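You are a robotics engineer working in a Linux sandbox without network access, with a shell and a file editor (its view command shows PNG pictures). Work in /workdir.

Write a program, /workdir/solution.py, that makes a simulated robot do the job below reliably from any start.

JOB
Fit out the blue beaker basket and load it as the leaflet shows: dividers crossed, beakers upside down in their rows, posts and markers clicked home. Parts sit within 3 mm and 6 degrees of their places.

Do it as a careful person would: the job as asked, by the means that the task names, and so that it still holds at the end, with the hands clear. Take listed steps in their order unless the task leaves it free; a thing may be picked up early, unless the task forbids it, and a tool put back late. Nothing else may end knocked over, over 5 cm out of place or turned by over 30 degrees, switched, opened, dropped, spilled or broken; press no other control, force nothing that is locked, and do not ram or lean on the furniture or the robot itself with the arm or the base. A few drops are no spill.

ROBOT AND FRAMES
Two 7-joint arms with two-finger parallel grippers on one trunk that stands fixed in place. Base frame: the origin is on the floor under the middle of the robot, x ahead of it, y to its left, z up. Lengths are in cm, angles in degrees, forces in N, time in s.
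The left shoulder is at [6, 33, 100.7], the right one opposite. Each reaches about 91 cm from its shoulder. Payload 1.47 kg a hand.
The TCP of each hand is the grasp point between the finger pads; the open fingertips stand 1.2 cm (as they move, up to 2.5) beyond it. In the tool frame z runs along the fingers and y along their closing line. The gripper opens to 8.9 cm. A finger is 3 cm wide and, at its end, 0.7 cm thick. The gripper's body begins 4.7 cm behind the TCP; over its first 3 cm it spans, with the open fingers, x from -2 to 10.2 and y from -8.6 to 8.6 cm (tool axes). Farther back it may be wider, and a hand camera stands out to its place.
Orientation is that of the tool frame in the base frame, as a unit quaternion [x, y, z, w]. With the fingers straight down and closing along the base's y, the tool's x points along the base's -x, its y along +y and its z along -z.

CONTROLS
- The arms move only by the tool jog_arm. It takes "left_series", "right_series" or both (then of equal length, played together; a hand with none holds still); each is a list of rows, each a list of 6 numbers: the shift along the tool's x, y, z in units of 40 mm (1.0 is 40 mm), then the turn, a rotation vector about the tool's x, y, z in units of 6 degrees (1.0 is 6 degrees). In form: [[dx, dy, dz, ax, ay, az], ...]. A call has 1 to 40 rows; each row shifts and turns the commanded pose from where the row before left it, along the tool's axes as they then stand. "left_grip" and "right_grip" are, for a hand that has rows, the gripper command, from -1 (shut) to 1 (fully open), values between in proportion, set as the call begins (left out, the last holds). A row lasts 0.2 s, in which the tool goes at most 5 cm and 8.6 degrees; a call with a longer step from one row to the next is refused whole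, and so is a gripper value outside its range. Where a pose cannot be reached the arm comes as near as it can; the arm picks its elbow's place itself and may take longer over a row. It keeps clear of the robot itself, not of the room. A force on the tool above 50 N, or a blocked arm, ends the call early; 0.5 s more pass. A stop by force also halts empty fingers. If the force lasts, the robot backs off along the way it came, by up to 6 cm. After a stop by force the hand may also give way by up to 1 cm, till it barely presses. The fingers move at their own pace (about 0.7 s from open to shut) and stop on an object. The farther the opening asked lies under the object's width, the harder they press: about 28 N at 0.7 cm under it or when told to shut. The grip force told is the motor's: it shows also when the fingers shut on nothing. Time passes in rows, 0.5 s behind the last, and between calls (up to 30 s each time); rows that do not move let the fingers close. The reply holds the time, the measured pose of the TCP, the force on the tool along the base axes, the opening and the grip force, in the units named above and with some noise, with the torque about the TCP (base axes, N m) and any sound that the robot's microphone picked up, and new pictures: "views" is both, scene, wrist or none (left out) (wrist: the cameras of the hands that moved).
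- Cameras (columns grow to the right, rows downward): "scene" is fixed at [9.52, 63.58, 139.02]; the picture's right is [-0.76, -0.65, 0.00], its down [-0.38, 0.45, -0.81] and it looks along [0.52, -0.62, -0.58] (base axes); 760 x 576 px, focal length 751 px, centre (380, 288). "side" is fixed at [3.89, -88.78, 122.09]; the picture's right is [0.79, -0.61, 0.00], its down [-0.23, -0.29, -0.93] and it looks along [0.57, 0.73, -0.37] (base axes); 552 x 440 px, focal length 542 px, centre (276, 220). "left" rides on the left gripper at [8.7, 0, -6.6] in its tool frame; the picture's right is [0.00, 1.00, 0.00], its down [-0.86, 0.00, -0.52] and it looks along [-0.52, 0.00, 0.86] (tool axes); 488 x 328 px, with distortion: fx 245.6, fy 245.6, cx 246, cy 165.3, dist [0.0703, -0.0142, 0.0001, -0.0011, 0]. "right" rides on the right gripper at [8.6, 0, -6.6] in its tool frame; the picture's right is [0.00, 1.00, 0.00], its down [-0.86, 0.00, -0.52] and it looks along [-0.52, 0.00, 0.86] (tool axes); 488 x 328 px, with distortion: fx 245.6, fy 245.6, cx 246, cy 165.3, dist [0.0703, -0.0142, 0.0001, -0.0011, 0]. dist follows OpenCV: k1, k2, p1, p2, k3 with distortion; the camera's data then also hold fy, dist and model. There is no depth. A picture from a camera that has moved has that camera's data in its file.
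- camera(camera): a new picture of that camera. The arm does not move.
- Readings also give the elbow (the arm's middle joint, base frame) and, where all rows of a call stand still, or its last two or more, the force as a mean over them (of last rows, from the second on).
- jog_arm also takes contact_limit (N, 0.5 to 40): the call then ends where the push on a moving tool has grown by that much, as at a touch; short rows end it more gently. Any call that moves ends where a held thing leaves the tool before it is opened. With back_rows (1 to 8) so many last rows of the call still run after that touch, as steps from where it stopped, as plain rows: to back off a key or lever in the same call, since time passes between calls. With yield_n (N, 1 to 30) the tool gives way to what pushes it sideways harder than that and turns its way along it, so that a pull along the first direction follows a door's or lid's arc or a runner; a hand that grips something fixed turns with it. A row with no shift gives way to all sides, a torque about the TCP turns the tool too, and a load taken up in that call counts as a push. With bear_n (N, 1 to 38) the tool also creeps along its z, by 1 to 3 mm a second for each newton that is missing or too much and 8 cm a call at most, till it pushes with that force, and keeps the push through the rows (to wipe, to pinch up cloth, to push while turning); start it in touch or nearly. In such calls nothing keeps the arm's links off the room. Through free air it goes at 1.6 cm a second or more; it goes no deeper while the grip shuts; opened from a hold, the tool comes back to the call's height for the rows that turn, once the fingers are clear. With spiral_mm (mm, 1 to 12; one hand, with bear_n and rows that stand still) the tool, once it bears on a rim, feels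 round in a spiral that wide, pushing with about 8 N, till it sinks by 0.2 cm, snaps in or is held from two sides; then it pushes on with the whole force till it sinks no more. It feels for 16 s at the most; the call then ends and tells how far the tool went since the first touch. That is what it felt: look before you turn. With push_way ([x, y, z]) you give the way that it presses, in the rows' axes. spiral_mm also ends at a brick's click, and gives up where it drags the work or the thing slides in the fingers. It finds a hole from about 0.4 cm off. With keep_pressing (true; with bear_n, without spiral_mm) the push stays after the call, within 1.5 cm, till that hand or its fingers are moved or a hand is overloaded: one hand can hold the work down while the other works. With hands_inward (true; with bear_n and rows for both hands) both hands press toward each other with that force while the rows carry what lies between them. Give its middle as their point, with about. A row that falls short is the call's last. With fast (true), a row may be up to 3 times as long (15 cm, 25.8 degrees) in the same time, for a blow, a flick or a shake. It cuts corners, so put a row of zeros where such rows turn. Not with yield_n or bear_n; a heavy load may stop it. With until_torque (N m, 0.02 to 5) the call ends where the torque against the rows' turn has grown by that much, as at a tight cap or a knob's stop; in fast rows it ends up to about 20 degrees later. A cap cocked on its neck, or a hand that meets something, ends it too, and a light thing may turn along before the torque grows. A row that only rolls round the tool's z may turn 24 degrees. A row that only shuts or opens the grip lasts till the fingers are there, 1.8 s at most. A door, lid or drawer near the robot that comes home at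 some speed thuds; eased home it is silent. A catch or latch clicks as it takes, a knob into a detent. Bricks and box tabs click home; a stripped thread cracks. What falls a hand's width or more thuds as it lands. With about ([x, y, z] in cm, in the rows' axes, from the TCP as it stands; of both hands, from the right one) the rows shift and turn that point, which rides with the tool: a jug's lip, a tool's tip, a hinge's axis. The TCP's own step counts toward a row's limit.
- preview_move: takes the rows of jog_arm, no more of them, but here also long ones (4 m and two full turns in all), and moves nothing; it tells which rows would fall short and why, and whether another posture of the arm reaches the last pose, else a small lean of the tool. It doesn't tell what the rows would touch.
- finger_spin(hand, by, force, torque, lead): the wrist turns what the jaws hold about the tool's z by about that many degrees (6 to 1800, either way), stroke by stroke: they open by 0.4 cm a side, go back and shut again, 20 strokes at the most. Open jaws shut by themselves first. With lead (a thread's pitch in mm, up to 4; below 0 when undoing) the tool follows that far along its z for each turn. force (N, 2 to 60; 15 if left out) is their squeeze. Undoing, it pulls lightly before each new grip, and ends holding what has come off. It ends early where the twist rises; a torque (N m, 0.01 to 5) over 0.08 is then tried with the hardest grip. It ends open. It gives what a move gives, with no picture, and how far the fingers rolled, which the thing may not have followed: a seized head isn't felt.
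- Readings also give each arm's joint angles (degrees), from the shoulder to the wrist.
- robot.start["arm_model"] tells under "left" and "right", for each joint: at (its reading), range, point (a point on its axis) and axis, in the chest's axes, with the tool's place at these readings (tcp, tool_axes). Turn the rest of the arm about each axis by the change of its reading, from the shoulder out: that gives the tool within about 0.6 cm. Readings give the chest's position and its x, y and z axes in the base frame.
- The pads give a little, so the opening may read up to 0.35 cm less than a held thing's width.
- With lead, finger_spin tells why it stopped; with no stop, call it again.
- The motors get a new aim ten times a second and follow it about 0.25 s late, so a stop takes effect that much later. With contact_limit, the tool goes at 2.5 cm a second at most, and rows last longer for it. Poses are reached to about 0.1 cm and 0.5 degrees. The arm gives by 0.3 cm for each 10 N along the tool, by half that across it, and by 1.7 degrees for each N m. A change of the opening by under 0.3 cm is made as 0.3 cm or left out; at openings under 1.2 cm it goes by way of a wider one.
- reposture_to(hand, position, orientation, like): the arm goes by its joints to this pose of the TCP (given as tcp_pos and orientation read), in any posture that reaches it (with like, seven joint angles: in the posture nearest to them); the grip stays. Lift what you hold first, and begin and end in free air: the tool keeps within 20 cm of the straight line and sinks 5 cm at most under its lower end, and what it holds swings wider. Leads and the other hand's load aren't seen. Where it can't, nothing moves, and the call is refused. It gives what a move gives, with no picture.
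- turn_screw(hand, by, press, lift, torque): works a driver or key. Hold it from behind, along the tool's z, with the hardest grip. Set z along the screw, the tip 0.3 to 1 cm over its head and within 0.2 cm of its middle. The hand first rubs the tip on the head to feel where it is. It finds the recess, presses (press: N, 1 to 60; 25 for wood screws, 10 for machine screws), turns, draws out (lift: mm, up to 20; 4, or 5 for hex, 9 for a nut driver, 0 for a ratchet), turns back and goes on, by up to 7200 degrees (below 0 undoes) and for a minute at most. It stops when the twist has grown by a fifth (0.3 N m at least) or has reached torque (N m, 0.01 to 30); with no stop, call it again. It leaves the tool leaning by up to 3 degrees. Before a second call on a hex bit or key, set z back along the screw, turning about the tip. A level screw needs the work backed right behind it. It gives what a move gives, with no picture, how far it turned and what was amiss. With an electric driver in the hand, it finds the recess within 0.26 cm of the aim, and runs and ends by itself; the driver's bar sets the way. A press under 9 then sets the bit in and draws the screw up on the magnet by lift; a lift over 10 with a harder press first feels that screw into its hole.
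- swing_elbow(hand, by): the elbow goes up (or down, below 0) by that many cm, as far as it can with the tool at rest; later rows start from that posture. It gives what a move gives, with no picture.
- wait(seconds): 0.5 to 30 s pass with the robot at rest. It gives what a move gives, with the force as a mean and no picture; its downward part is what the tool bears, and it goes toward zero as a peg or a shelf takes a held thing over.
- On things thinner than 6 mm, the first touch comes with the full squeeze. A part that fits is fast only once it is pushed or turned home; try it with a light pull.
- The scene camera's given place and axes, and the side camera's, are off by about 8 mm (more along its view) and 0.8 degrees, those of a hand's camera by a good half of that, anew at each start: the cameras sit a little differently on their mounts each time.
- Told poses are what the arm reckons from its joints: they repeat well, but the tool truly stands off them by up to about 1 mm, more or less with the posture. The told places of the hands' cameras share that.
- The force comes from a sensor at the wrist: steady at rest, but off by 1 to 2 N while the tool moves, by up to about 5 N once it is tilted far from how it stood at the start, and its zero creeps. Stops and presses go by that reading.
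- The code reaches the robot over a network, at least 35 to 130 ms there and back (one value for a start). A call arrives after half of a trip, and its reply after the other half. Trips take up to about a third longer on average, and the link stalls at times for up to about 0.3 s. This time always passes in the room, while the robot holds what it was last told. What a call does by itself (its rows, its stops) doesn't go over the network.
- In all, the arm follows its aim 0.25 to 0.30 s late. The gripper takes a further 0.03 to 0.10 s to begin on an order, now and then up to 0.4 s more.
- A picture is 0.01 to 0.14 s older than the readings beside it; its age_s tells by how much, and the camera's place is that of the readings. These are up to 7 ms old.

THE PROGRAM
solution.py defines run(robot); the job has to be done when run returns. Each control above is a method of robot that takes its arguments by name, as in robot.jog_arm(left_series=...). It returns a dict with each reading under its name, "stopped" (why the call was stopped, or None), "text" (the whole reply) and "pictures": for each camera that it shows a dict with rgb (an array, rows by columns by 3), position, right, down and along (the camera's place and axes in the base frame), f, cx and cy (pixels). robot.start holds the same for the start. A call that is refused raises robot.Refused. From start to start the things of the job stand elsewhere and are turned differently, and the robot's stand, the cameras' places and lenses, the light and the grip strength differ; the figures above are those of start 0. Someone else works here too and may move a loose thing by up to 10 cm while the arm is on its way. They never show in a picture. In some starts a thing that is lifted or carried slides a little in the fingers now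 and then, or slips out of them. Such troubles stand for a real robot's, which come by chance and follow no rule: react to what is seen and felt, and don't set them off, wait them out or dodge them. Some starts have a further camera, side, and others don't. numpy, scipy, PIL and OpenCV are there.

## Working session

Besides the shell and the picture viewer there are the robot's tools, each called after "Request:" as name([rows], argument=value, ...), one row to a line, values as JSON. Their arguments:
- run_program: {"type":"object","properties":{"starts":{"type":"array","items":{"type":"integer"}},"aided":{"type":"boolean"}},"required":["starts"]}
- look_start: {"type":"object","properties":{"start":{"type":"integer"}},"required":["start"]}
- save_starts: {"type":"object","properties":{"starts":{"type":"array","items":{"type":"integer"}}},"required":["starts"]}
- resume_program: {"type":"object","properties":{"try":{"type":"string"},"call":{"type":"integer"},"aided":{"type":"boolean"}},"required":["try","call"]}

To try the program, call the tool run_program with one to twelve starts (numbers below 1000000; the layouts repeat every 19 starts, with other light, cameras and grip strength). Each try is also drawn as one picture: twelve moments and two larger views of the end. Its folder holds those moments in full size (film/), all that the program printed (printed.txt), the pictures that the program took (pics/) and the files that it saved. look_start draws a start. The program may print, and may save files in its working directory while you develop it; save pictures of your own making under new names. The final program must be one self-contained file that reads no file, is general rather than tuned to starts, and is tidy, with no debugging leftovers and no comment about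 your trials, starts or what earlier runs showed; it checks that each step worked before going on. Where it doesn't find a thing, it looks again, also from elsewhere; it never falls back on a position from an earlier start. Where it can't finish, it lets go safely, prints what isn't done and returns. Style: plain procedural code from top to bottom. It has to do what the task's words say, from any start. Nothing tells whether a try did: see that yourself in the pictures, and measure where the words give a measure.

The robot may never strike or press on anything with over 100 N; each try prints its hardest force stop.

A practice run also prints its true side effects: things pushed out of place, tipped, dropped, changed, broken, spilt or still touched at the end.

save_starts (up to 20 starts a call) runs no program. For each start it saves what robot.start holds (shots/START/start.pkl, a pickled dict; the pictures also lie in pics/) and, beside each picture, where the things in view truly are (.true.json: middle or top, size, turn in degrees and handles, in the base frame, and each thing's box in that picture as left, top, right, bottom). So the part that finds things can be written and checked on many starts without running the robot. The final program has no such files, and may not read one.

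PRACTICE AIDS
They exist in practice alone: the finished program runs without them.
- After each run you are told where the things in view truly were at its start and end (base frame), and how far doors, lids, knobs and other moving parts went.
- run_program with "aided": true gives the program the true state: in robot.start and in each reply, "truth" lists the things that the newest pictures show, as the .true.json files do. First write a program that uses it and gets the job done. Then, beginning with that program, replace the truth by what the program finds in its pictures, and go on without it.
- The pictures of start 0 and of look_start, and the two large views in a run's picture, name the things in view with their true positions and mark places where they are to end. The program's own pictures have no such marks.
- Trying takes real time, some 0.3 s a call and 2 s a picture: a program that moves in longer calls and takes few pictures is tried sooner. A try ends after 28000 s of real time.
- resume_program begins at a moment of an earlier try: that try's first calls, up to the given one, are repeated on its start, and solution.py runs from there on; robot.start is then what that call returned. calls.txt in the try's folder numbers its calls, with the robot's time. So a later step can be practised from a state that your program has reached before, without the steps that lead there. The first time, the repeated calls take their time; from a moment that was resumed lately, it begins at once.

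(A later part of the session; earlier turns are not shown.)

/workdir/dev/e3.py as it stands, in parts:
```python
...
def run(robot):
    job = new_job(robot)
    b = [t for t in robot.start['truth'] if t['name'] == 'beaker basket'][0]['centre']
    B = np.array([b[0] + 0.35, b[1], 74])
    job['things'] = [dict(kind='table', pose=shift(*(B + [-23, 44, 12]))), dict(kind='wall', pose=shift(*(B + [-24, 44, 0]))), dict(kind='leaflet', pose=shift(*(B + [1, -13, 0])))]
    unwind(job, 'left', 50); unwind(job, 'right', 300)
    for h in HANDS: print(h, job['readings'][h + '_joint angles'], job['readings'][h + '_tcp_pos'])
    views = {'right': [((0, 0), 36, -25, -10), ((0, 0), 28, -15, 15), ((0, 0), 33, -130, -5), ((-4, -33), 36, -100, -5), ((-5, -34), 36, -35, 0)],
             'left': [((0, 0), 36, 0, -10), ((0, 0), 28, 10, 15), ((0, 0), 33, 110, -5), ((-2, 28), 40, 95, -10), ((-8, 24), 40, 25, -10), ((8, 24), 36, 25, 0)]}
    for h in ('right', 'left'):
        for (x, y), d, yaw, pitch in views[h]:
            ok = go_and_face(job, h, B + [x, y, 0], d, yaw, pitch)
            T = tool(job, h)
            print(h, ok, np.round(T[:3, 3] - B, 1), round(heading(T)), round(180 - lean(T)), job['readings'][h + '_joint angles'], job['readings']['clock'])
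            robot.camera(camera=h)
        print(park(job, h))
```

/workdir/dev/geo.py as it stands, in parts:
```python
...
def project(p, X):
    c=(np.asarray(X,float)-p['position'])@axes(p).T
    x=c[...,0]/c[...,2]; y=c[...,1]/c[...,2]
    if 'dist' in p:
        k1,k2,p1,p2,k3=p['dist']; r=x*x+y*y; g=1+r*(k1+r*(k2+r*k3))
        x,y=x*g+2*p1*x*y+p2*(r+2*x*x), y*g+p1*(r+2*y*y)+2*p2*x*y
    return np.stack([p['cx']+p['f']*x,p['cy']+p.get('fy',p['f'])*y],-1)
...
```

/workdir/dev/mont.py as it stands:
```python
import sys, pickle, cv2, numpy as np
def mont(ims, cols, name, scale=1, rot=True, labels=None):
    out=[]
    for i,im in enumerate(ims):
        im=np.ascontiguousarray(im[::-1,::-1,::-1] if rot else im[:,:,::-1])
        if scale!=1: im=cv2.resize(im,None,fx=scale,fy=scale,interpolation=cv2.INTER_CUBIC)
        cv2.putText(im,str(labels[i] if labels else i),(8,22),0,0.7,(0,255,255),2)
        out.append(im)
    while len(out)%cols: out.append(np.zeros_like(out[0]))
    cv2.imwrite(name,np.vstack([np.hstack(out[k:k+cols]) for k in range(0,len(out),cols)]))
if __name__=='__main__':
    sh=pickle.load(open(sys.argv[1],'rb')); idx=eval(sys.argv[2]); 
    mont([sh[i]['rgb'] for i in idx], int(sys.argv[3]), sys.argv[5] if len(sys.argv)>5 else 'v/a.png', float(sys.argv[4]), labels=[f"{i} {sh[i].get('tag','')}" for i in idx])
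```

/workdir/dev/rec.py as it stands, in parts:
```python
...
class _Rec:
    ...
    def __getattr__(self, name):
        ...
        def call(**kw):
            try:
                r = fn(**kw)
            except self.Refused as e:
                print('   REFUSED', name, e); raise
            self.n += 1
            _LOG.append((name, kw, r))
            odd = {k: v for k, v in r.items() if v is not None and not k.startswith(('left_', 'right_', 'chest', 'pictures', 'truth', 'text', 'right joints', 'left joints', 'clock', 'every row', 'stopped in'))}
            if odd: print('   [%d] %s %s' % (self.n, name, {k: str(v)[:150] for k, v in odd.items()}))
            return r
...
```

View /workdir/v/a.png

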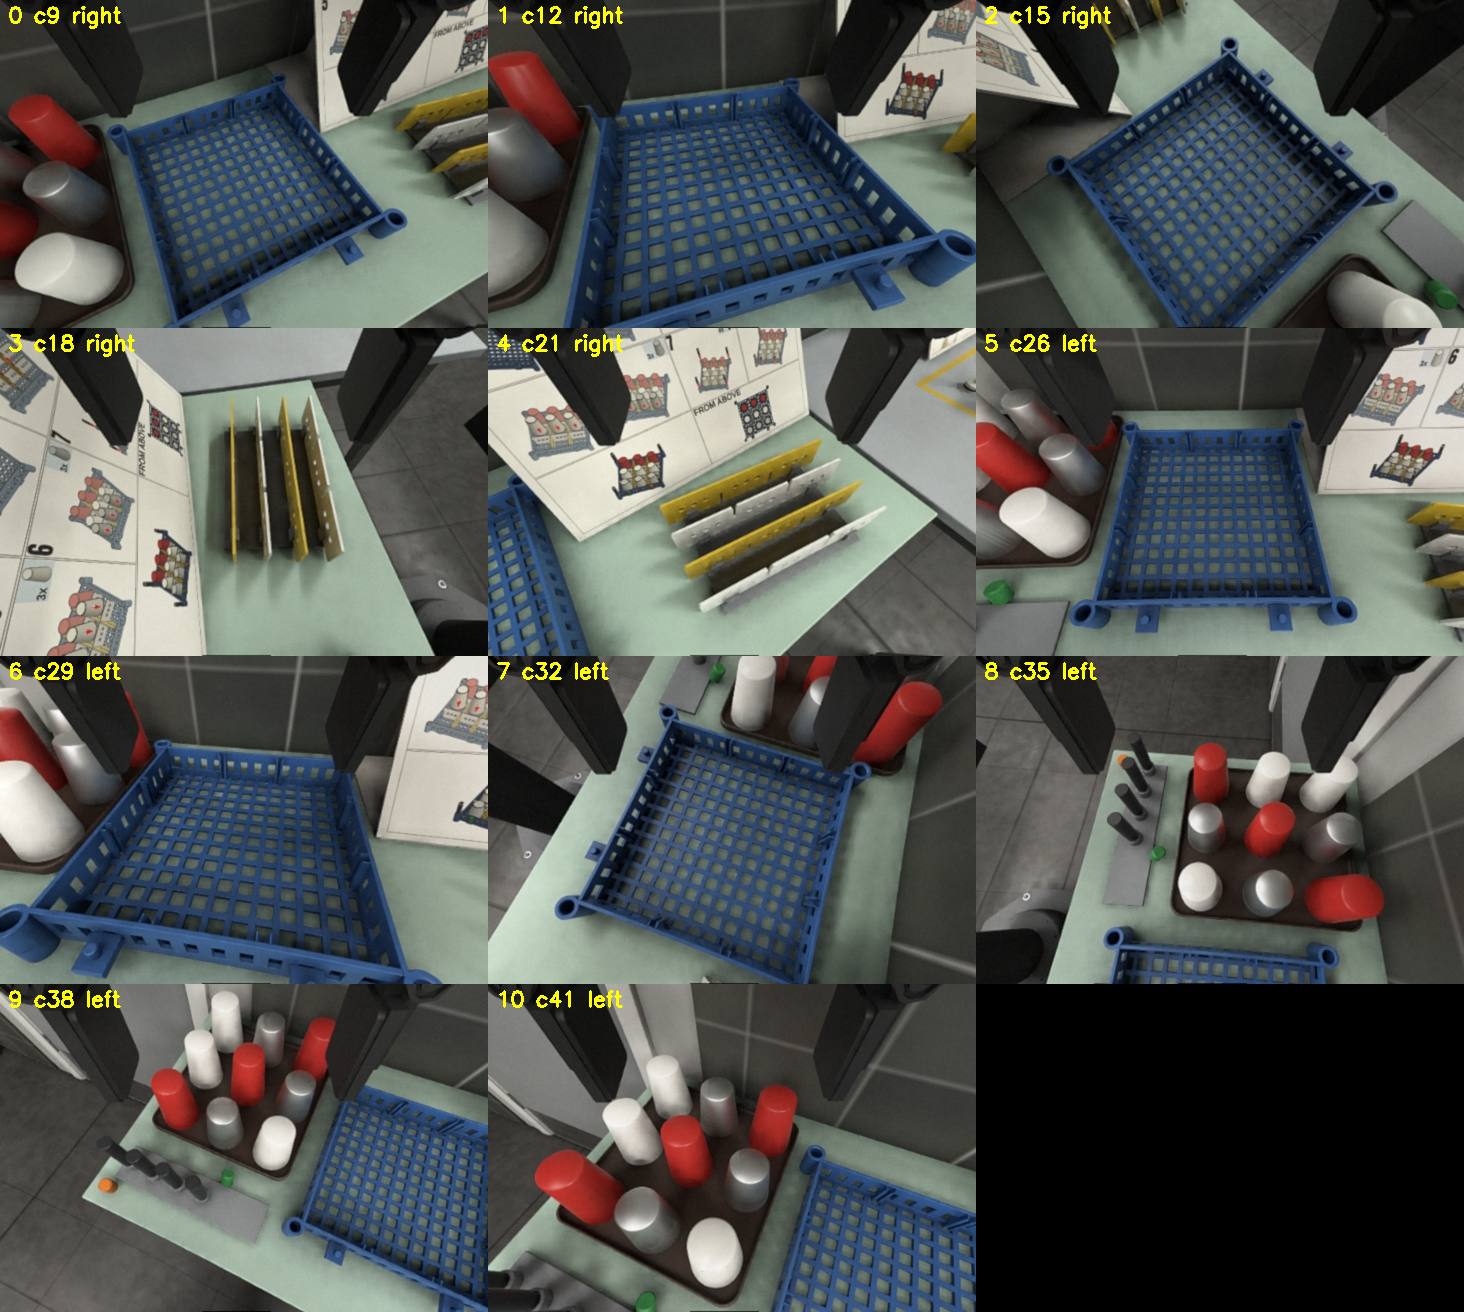

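```bash
cd /workdir && sed -i "s/'every row', 'stopped in'/'every row', 'stopped in', 'taken'/" dev/rec.py && sed -i "/^            print(h, ok/d; /for h in HANDS: print(h, job/d; s/        print(park(job, h))/        park(job, h)/" dev/e3.py && sed -i "s/            T = tool(job, h)/            if not ok: print('no view', h, x, y)/" dev/e3.py && cat src/a_head.py src/b_move.py dev/e3.py dev/rec.py > solution.py && tail -42 solution.py | head -20
```

```text
    job = new_job(robot)
    b = [t for t in robot.start['truth'] if t['name'] == 'beaker basket'][0]['centre']
    B = np.array([b[0] + 0.35, b[1], 74])
    job['things'] = [dict(kind='table', pose=shift(*(B + [-23, 44, 12]))), dict(kind='wall', pose=shift(*(B + [-24, 44, 0]))), dict(kind='leaflet', pose=shift(*(B + [1, -13, 0])))]
    unwind(job, 'left', 50); unwind(job, 'right', 300)
    views = {'right': [((0, 0), 36, -25, -10), ((0, 0), 28, -15, 15), ((0, 0), 33, -130, -5), ((-4, -33), 36, -100, -5), ((-5, -34), 36, -35, 0)],
             'left': [((0, 0), 36, 0, -10), ((0, 0), 28, 10, 15), ((0, 0), 33, 110, -5), ((-2, 28), 40, 95, -10), ((-8, 24), 40, 25, -10), ((8, 24), 36, 25, 0)]}
    for h in ('right', 'left'):
        for (x, y), d, yaw, pitch in views[h]:
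            ok = go_and_face(job, h, B + [x, y, 0], d, yaw, pitch)
            if not ok: print('no view', h, x, y)
            robot.camera(camera=h)
        park(job, h)


# ---- development wrapper
import pickle as _pickle, time as _time
_LOG = []
class _Rec:
    def __init__(self, robot):
```

Request:
run_program(starts=[13,6,12,17,5,10,16,1], aided=true)

```text
start 13: the program ran to its end; ended at 54 s after 43 calls; force stops 0; side effects: none; picture: runs/006_start13/film.png
truly, at the start (base frame, cm): beaker basket middle [51.8, 10.0, 76.2], turned -90.0 degrees; yellow divider middle [50.1, -24.7, 77.3], turned -96.0 degrees; white divider middle [46.1, -24.3, 77.3], turned -96.0 degrees; yellow divider middle [42.1, -24.0, 77.3], turned -96.0 degrees; white divider middle [38.2, -23.6, 77.3], turned -96.0 degrees; red beaker middle [57.6, 39.5, 79.2], turned 90.0 degrees; red beaker middle [48.4, 48.0, 79.2], turned 90.0 degrees; red beaker middle [66.8, 31.0, 79.2], turned 90.0 degrees; white beaker middle [48.4, 31.0, 78.7], turned 90.0 degrees; white beaker middle [66.8, 48.0, 78.7], turned 90.0 degrees; white beaker middle [57.6, 48.0, 78.7], turned 90.0 degrees; steel beaker middle [66.8, 39.5, 78.2], turned 90.0 degrees; steel beaker middle [57.6, 31.0, 78.2], turned 90.0 degrees; steel beaker middle [48.4, 39.5, 78.2], turned 90.0 degrees; stacking post middle [35.4, 50.3, 79.1], turned 99.0 degrees; stacking post middle [36.0, 46.1, 79.1], turned 99.0 degrees
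truly, at the end (base frame, cm): beaker basket middle [51.8, 10.0, 76.2], turned -90.0 degrees; yellow divider middle [50.1, -24.7, 77.3], turned -96.0 degrees; white divider middle [46.1, -24.3, 77.3], turned -96.0 degrees; yellow divider middle [42.1, -24.0, 77.3], turned -96.0 degrees; white divider middle [38.2, -23.6, 77.3], turned -96.0 degrees; red beaker middle [57.6, 39.5, 79.2], turned 90.0 degrees; red beaker middle [48.4, 48.0, 79.2], turned 90.0 degrees; red beaker middle [66.8, 31.0, 79.2], turned 90.0 degrees; white beaker middle [48.4, 31.0, 78.7], turned 90.0 degrees; white beaker middle [66.8, 48.0, 78.7], turned 90.0 degrees; white beaker middle [57.6, 48.0, 78.7], turned 90.0 degrees; steel beaker middle [66.8, 39.5, 78.2], turned 90.0 degrees; steel beaker middle [57.6, 31.0, 78.2], turned 90.0 degrees; steel beaker middle [48.4, 39.5, 78.2], turned 90.0 degrees; stacking post middle [35.4, 50.3, 79.1], turned 99.0 degrees; stacking post middle [36.0, 46.1, 79.1], turned 99.0 degrees
cpu 0.6

start 6: the program ran to its end; ended at 53 s after 43 calls; force stops 0; side effects: none; picture: runs/006_start6/film.png
truly, at the start (base frame, cm): beaker basket middle [53.0, 0.9, 76.2], turned -90.0 degrees; yellow divider middle [50.2, -36.7, 77.3], turned -86.0 degrees; white divider middle [46.2, -37.0, 77.3], turned -86.0 degrees; yellow divider middle [42.2, -37.3, 77.3], turned -86.0 degrees; white divider middle [38.2, -37.7, 77.3], turned -86.0 degrees; red beaker middle [57.6, 29.5, 79.2], turned 90.0 degrees; red beaker middle [48.4, 38.0, 79.2], turned 90.0 degrees; red beaker middle [66.8, 21.0, 79.2], turned 90.0 degrees; white beaker middle [48.4, 21.0, 78.7], turned 90.0 degrees; white beaker middle [66.8, 38.0, 78.7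], turned 90.0 degrees; white beaker middle [57.6, 38.0, 78.7], turned 90.0 degrees; steel beaker middle [66.8, 29.5, 78.2], turned 90.0 degrees; steel beaker middle [57.6, 21.0, 78.2], turned 90.0 degrees; steel beaker middle [48.4, 29.5, 78.2], turned 90.0 degrees; stacking post middle [38.4, 40.6, 79.1], turned 85.0 degrees; stacking post middle [38.0, 36.4, 79.1], turned 85.0 degrees
truly, at the end (base frame, cm): beaker basket middle [53.0, 0.9, 76.2], turned -90.0 degrees; yellow divider middle [50.2, -36.7, 77.3], turned -86.0 degrees; white divider middle [46.2, -37.0, 77.3], turned -86.0 degrees; yellow divider middle [42.2, -37.3, 77.3], turned -86.0 degrees; white divider middle [38.2, -37.7, 77.3], turned -86.0 degrees; red beaker middle [57.6, 29.5, 79.2], turned 90.0 degrees; red beaker middle [48.4, 38.0, 79.2], turned 90.0 degrees; red beaker middle [66.8, 21.0, 79.2], turned 90.0 degrees; white beaker middle [48.4, 21.0, 78.7], turned 90.0 degrees; white beaker middle [66.8, 38.0, 78.7], turned 90.0 degrees; white beaker middle [57.6, 38.0, 78.7], turned 90.0 degrees; steel beaker middle [66.8, 29.5, 78.2], turned 90.0 degrees; steel beaker middle [57.6, 21.0, 78.2], turned 90.0 degrees; steel beaker middle [48.4, 29.5, 78.2], turned 90.0 degrees; stacking post middle [38.4, 40.6, 79.1], turned 85.0 degrees; stacking post middle [38.0, 36.4, 79.1], turned 85.0 degrees
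cpu 0.5

start 12: the program ran to its end; ended at 54 s after 43 calls; force stops 0; side effects: none; picture: runs/006_start12/film.png
truly, at the start (base frame, cm): beaker basket middle [61.8, -5.0, 76.2], turned -90.0 degrees; yellow divider middle [58.4, -36.8, 77.3], turned -74.0 degrees; white divider middle [54.5, -37.9, 77.3], turned -74.0 degrees; yellow divider middle [50.7, -39.1, 77.3], turned -74.0 degrees; white divider middle [46.8, -40.2, 77.3], turned -74.0 degrees; red beaker middle [67.6, 24.5, 79.2], turned 90.0 degrees; red beaker middle [58.4, 33.0, 79.2], turned 90.0 degrees; red beaker middle [76.8, 16.0, 79.2], turned 90.0 degrees; white beaker middle [58.4, 16.0, 78.7], turned 90.0 degrees; white beaker middle [76.8, 33.0, 78.7], turned 90.0 degrees; white beaker middle [67.6, 33.0, 78.7], turned 90.0 degrees; steel beaker middle [76.8, 24.5, 78.2], turned 90.0 degrees; steel beaker middle [67.6, 16.0, 78.2], turned 90.0 degrees; steel beaker middle [58.4, 24.5, 78.2], turned 90.0 degrees; stacking post middle [47.7, 34.4, 79.1], turned 94.0 degrees; stacking post middle [48.0, 30.2, 79.1], turned 94.0 degrees
truly, at the end (base frame, cm): beaker basket middle [61.8, -5.0, 76.2], turned -90.0 degrees; yellow divider middle [58.4, -36.8, 77.3], turned -74.0 degrees; white divider middle [54.5, -37.9, 77.3], turned -74.0 degrees; yellow divider middle [50.7, -39.1, 77.3], turned -74.0 degrees; white divider middle [46.8, -40.2, 77.3], turned -74.0 degrees; red beaker middle [67.6, 24.5, 79.2], turned 90.0 degrees; red beaker middle [58.4, 33.0, 79.2], turned 90.0 degrees; red beaker middle [76.8, 16.0, 79.2], turned 90.0 degrees; white beaker middle [58.4, 16.0, 78.7], turned 90.0 degrees; white beaker middle [76.8, 33.0, 78.7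], turned 90.0 degrees; white beaker middle [67.6, 33.0, 78.7], turned 90.0 degrees; steel beaker middle [76.8, 24.5, 78.2], turned 90.0 degrees; steel beaker middle [67.6, 16.0, 78.2], turned 90.0 degrees; steel beaker middle [58.4, 24.5, 78.2], turned 90.0 degrees; stacking post middle [47.7, 34.4, 79.1], turned 94.0 degrees; stacking post middle [48.0, 30.2, 79.1], turned 94.0 degrees
cpu 0.5

start 17: the program ran to its end; ended at 56 s after 43 calls; force stops 0; side effects: none; picture: runs/006_start17/film.png
truly, at the start (base frame, cm): beaker basket middle [61.8, -5.0, 76.2], turned -90.0 degrees; yellow divider middle [59.2, -40.9, 77.3], turned -90.0 degrees; white divider middle [55.2, -40.9, 77.3], turned -90.0 degrees; yellow divider middle [51.2, -40.9, 77.3], turned -90.0 degrees; white divider middle [47.2, -40.9, 77.3], turned -90.0 degrees; red beaker middle [66.6, 23.8, 79.2], turned 92.0 degrees; red beaker middle [57.1, 32.0, 79.2], turned 92.0 degrees; red beaker middle [76.0, 15.7, 79.2], turned 92.0 degrees; white beaker middle [57.7, 15.0, 78.7], turned 92.0 degrees; white beaker middle [75.5, 32.7, 78.7], turned 92.0 degrees; white beaker middle [66.3, 32.3, 78.7], turned 92.0 degrees; steel beaker middle [75.8, 24.2, 78.2], turned 92.0 degrees; steel beaker middle [66.9, 15.4, 78.2], turned 92.0 degrees; steel beaker middle [57.4, 23.5, 78.2], turned 92.0 degrees; stacking post middle [47.7, 34.5, 79.1], turned 90.0 degrees; stacking post middle [47.7, 30.3, 79.1], turned 90.0 degrees
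truly, at the end (base frame, cm): beaker basket middle [61.8, -5.0, 76.2], turned -90.0 degrees; yellow divider middle [59.2, -40.9, 77.3], turned -90.0 degrees; white divider middle [55.2, -40.9, 77.3], turned -90.0 degrees; yellow divider middle [51.2, -40.9, 77.3], turned -90.0 degrees; white divider middle [47.2, -40.9, 77.3], turned -90.0 degrees; red beaker middle [66.6, 23.8, 79.2], turned 92.0 degrees; red beaker middle [57.1, 32.0, 79.2], turned 92.0 degrees; red beaker middle [76.0, 15.7, 79.2], turned 92.0 degrees; white beaker middle [57.7, 15.0, 78.7], turned 92.0 degrees; white beaker middle [75.5, 32.7, 78.7], turned 92.0 degrees; white beaker middle [66.3, 32.3, 78.7], turned 92.0 degrees; steel beaker middle [75.8, 24.2, 78.2], turned 92.0 degrees; steel beaker middle [66.9, 15.4, 78.2], turned 92.0 degrees; steel beaker middle [57.4, 23.5, 78.2], turned 92.0 degrees; stacking post middle [47.7, 34.5, 79.1], turned 90.0 degrees; stacking post middle [47.7, 30.3, 79.1], turned 90.0 degrees
cpu 0.5

start 5: the program ran to its end; ended at 50 s after 43 calls; force stops 0; side effects: none; picture: runs/006_start5/film.png
truly, at the start (base frame, cm): beaker basket middle [55.3, -9.6, 76.2], turned -89.0 degrees; yellow divider middle [53.7, -44.1, 77.3], turned -75.0 degrees; white divider middle [49.8, -45.1, 77.3], turned -75.0 degrees; yellow divider middle [46.0, -46.1, 77.3], turned -75.0 degrees; white divider middle [42.1, -47.1, 77.3], turned -75.0 degrees; red beaker middle [62.7, 19.4, 79.2], turned 90.0 degrees; red beaker middle [53.5, 27.8, 79.2], turned 90.0 degrees; red beaker middle [72.0, 10.9, 79.2], turned 90.0 degrees; white beaker middle [53.6, 10.8, 78.7], turned 90.0 degrees; white beaker middle [71.9, 27.9, 78.7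], turned 90.0 degrees; white beaker middle [62.7, 27.9, 78.7], turned 90.0 degrees; steel beaker middle [71.9, 19.4, 78.2], turned 90.0 degrees; steel beaker middle [62.8, 10.9, 78.2], turned 90.0 degrees; steel beaker middle [53.5, 19.3, 78.2], turned 90.0 degrees; stacking post middle [43.4, 29.5, 79.1], turned 88.0 degrees; stacking post middle [43.3, 25.3, 79.1], turned 88.0 degrees
truly, at the end (base frame, cm): beaker basket middle [55.3, -9.6, 76.2], turned -89.0 degrees; yellow divider middle [53.7, -44.1, 77.3], turned -75.0 degrees; white divider middle [49.8, -45.1, 77.3], turned -75.0 degrees; yellow divider middle [46.0, -46.1, 77.3], turned -75.0 degrees; white divider middle [42.1, -47.1, 77.3], turned -75.0 degrees; red beaker middle [62.7, 19.4, 79.2], turned 90.0 degrees; red beaker middle [53.5, 27.8, 79.2], turned 90.0 degrees; red beaker middle [72.0, 10.9, 79.2], turned 90.0 degrees; white beaker middle [53.6, 10.8, 78.7], turned 90.0 degrees; white beaker middle [71.9, 27.9, 78.7], turned 90.0 degrees; white beaker middle [62.7, 27.9, 78.7], turned 90.0 degrees; steel beaker middle [71.9, 19.4, 78.2], turned 90.0 degrees; steel beaker middle [62.8, 10.9, 78.2], turned 90.0 degrees; steel beaker middle [53.5, 19.3, 78.2], turned 90.0 degrees; stacking post middle [43.4, 29.5, 79.1], turned 88.0 degrees; stacking post middle [43.3, 25.3, 79.1], turned 88.0 degrees
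cpu 0.5

start 10: the program ran to its end; ended at 53 s after 43 calls; force stops 0; side effects: none; picture: runs/006_start10/film.png
truly, at the start (base frame, cm): beaker basket middle [61.8, 10.0, 76.2], turned -90.0 degrees; yellow divider middle [57.3, -19.5, 77.3], turned -82.0 degrees; white divider middle [53.3, -20.0, 77.3], turned -82.0 degrees; yellow divider middle [49.3, -20.6, 77.3], turned -82.0 degrees; white divider middle [45.4, -21.2, 77.3], turned -82.0 degrees; red beaker middle [67.6, 39.5, 79.2], turned 90.0 degrees; red beaker middle [58.4, 48.0, 79.2], turned 90.0 degrees; red beaker middle [76.8, 31.0, 79.2], turned 90.0 degrees; white beaker middle [58.4, 31.0, 78.7], turned 90.0 degrees; white beaker middle [76.8, 48.0, 78.7], turned 90.0 degrees; white beaker middle [67.6, 48.0, 78.7], turned 90.0 degrees; steel beaker middle [76.8, 39.5, 78.2], turned 90.0 degrees; steel beaker middle [67.6, 31.0, 78.2], turned 90.0 degrees; steel beaker middle [58.4, 39.5, 78.2], turned 90.0 degrees; stacking post middle [48.4, 50.1, 79.1], turned 89.0 degrees; stacking post middle [48.3, 45.9, 79.1], turned 89.0 degrees
truly, at the end (base frame, cm): beaker basket middle [61.8, 10.0, 76.2], turned -90.0 degrees; yellow divider middle [57.3, -19.5, 77.3], turned -82.0 degrees; white divider middle [53.3, -20.0, 77.3], turned -82.0 degrees; yellow divider middle [49.3, -20.6, 77.3], turned -82.0 degrees; white divider middle [45.4, -21.2, 77.3], turned -82.0 degrees; red beaker middle [67.6, 39.5, 79.2], turned 90.0 degrees; red beaker middle [58.4, 48.0, 79.2], turned 90.0 degrees; red beaker middle [76.8, 31.0, 79.2], turned 90.0 degrees; white beaker middle [58.4, 31.0, 78.7], turned 90.0 degrees; white beaker middle [76.8, 48.0, 78.7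], turned 90.0 degrees; white beaker middle [67.6, 48.0, 78.7], turned 90.0 degrees; steel beaker middle [76.8, 39.5, 78.2], turned 90.0 degrees; steel beaker middle [67.6, 31.0, 78.2], turned 90.0 degrees; steel beaker middle [58.4, 39.5, 78.2], turned 90.0 degrees; stacking post middle [48.4, 50.1, 79.1], turned 89.0 degrees; stacking post middle [48.3, 45.9, 79.1], turned 89.0 degrees
cpu 0.6

start 16: the program ran to its end; ended at 51 s after 43 calls; force stops 0; side effects: none; picture: runs/006_start16/film.png
truly, at the start (base frame, cm): beaker basket middle [51.8, -10.0, 76.2], turned -90.0 degrees; yellow divider middle [48.6, -47.2, 77.3], turned -107.0 degrees; white divider middle [44.8, -46.0, 77.3], turned -107.0 degrees; yellow divider middle [41.0, -44.8, 77.3], turned -107.0 degrees; white divider middle [37.2, -43.7, 77.3], turned -107.0 degrees; red beaker middle [57.6, 19.5, 79.2], turned 90.0 degrees; red beaker middle [48.4, 28.0, 79.2], turned 90.0 degrees; red beaker middle [66.8, 11.0, 79.2], turned 90.0 degrees; white beaker middle [48.4, 11.0, 78.7], turned 90.0 degrees; white beaker middle [66.8, 28.0, 78.7], turned 90.0 degrees; white beaker middle [57.6, 28.0, 78.7], turned 90.0 degrees; steel beaker middle [66.8, 19.5, 78.2], turned 90.0 degrees; steel beaker middle [57.6, 11.0, 78.2], turned 90.0 degrees; steel beaker middle [48.4, 19.5, 78.2], turned 90.0 degrees; stacking post middle [37.7, 29.5, 79.1], turned 90.0 degrees; stacking post middle [37.7, 25.3, 79.1], turned 90.0 degrees
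truly, at the end (base frame, cm): beaker basket middle [51.8, -10.0, 76.2], turned -90.0 degrees; yellow divider middle [48.6, -47.2, 77.3], turned -107.0 degrees; white divider middle [44.8, -46.0, 77.3], turned -107.0 degrees; yellow divider middle [41.0, -44.8, 77.3], turned -107.0 degrees; white divider middle [37.2, -43.7, 77.3], turned -107.0 degrees; red beaker middle [57.6, 19.5, 79.2], turned 90.0 degrees; red beaker middle [48.4, 28.0, 79.2], turned 90.0 degrees; red beaker middle [66.8, 11.0, 79.2], turned 90.0 degrees; white beaker middle [48.4, 11.0, 78.7], turned 90.0 degrees; white beaker middle [66.8, 28.0, 78.7], turned 90.0 degrees; white beaker middle [57.6, 28.0, 78.7], turned 90.0 degrees; steel beaker middle [66.8, 19.5, 78.2], turned 90.0 degrees; steel beaker middle [57.6, 11.0, 78.2], turned 90.0 degrees; steel beaker middle [48.4, 19.5, 78.2], turned 90.0 degrees; stacking post middle [37.7, 29.5, 79.1], turned 90.0 degrees; stacking post middle [37.7, 25.3, 79.1], turned 90.0 degrees
cpu 0.5

start 1: the program ran to its end; ended at 50 s after 43 calls; force stops 0; side effects: none; picture: runs/006_start1/film.png
truly, at the start (base frame, cm): beaker basket middle [56.8, 0.0, 76.2], turned -90.0 degrees; yellow divider middle [52.8, -33.5, 77.3], turned -75.0 degrees; white divider middle [48.9, -34.5, 77.3], turned -75.0 degrees; yellow divider middle [45.1, -35.5, 77.3], turned -75.0 degrees; white divider middle [41.2, -36.6, 77.3], turned -75.0 degrees; red beaker middle [61.6, 28.9, 79.2], turned 88.0 degrees; red beaker middle [52.6, 37.6, 79.2], turned 88.0 degrees; red beaker middle [70.5, 20.1, 79.2], turned 88.0 degrees; white beaker middle [52.1, 20.6, 78.7], turned 88.0 degrees; white beaker middle [71.0, 37.1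, 78.7], turned 88.0 degrees; white beaker middle [61.8, 37.4, 78.7], turned 88.0 degrees; steel beaker middle [70.8, 28.6, 78.2], turned 88.0 degrees; steel beaker middle [61.3, 20.4, 78.2], turned 88.0 degrees; steel beaker middle [52.4, 29.1, 78.2], turned 88.0 degrees; stacking post middle [42.7, 39.5, 79.1], turned 90.0 degrees; stacking post middle [42.7, 35.3, 79.1], turned 90.0 degrees
truly, at the end (base frame, cm): beaker basket middle [56.8, 0.0, 76.2], turned -90.0 degrees; yellow divider middle [52.8, -33.5, 77.3], turned -75.0 degrees; white divider middle [48.9, -34.5, 77.3], turned -75.0 degrees; yellow divider middle [45.1, -35.5, 77.3], turned -75.0 degrees; white divider middle [41.2, -36.6, 77.3], turned -75.0 degrees; red beaker middle [61.6, 28.9, 79.2], turned 88.0 degrees; red beaker middle [52.6, 37.6, 79.2], turned 88.0 degrees; red beaker middle [70.5, 20.1, 79.2], turned 88.0 degrees; white beaker middle [52.1, 20.6, 78.7], turned 88.0 degrees; white beaker middle [71.0, 37.1, 78.7], turned 88.0 degrees; white beaker middle [61.8, 37.4, 78.7], turned 88.0 degrees; steel beaker middle [70.8, 28.6, 78.2], turned 88.0 degrees; steel beaker middle [61.3, 20.4, 78.2], turned 88.0 degrees; steel beaker middle [52.4, 29.1, 78.2], turned 88.0 degrees; stacking post middle [42.7, 39.5, 79.1], turned 90.0 degrees; stacking post middle [42.7, 35.3, 79.1], turned 90.0 degrees
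cpu 0.5
```

```bash
cd /workdir && cat > dev/col1.py <<'EOF'
import sys,glob; sys.path.insert(0,'dev')
from geo import *
np.set_printoptions(suppress=True,linewidth=200)
for d in sorted(glob.glob('runs/00[56]_*')):
    s,l=pickle.load(open(d+'/log.pkl','rb'))
    pics=[(c,p) for n,k,r in l for c,p in (r.get('pictures') or {}).items()]
    b=np.array([t for t in s['truth'] if t['name']=='beaker basket'][0]['centre'])+[.35,0,-2.2]
    X=np.array([(x,y,0) for x in (-20,-19,-18) for y in np.arange(-12,12,1.)])+b
    out=[]
    for i in (0,2,4,5,7,9):
        c,p=pics[i]; uv=project(p,X).round().astype(int); ok=(uv>=0).all(1)&(uv<(488,328)).all(1)
        out.append(np.median(p['rgb'][uv[ok,1],uv[ok,0]],0).astype(int) if ok.sum()>5 else None)
    print(d[9:],*out, 'noise', np.round([np.median(np.abs(cv2.Laplacian(pics[i][1]['rgb'][...,1].astype(np.float32),-1))) for i in (0,5)],1))
EOF
python dev/col1.py; python - <<'EOF'
import sys,glob,pickle; sys.path.insert(0,'/workdir/dev')
from mont import mont
ims=[];lab=[]
for d in sorted(glob.glob('/workdir/runs/00[56]_*')):
    s,l=pickle.load(open(d+'/log.pkl','rb'))
    pics=[p for n,k,r in l for c,p in (r.get('pictures') or {}).items()]
    ims.append(pics[8]['rgb']); lab.append(d[-7:])
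mont(ims[:9],3,'/workdir/v/a.png',1,labels=lab)
EOF
```

```text
start11 [148 167 150] [145 163 147] None None [171 188 173] [169 189 172] noise [4. 4.]
start18 [110 132 127] [133 157 153] None None [128 144 137] [134 154 145] noise [5. 3.]
start1 [114 149 155] [114 147 154] None None [159 179 173] [153 174 165] noise [3. 4.]
start10 [117 135 125] [132 150 140] None None [157 168 154] [154 167 153] noise [3. 6.]
start12 [191 208 185] [180 197 176] None None [207 202 167] [195 192 158] noise [3. 3.]
start13 [125 150 139] [115 136 127] None None [143 163 154] [122 140 131] noise [3. 4.]
start16 [122 142 131] [129 149 137] None None [187 202 179] [176 188 165] noise [4. 4.]
start17 [164 176 165] [184 197 184] None None [198 217 201] [153 170 157] noise [3. 6.]
start5 [143 166 157] [152 176 168] None None [157 182 174] [166 192 184] noise [5. 3.]
start6 [125 135 120] [127 136 124] None None [145 157 144] [124 136 122] noise [5. 2.]
```

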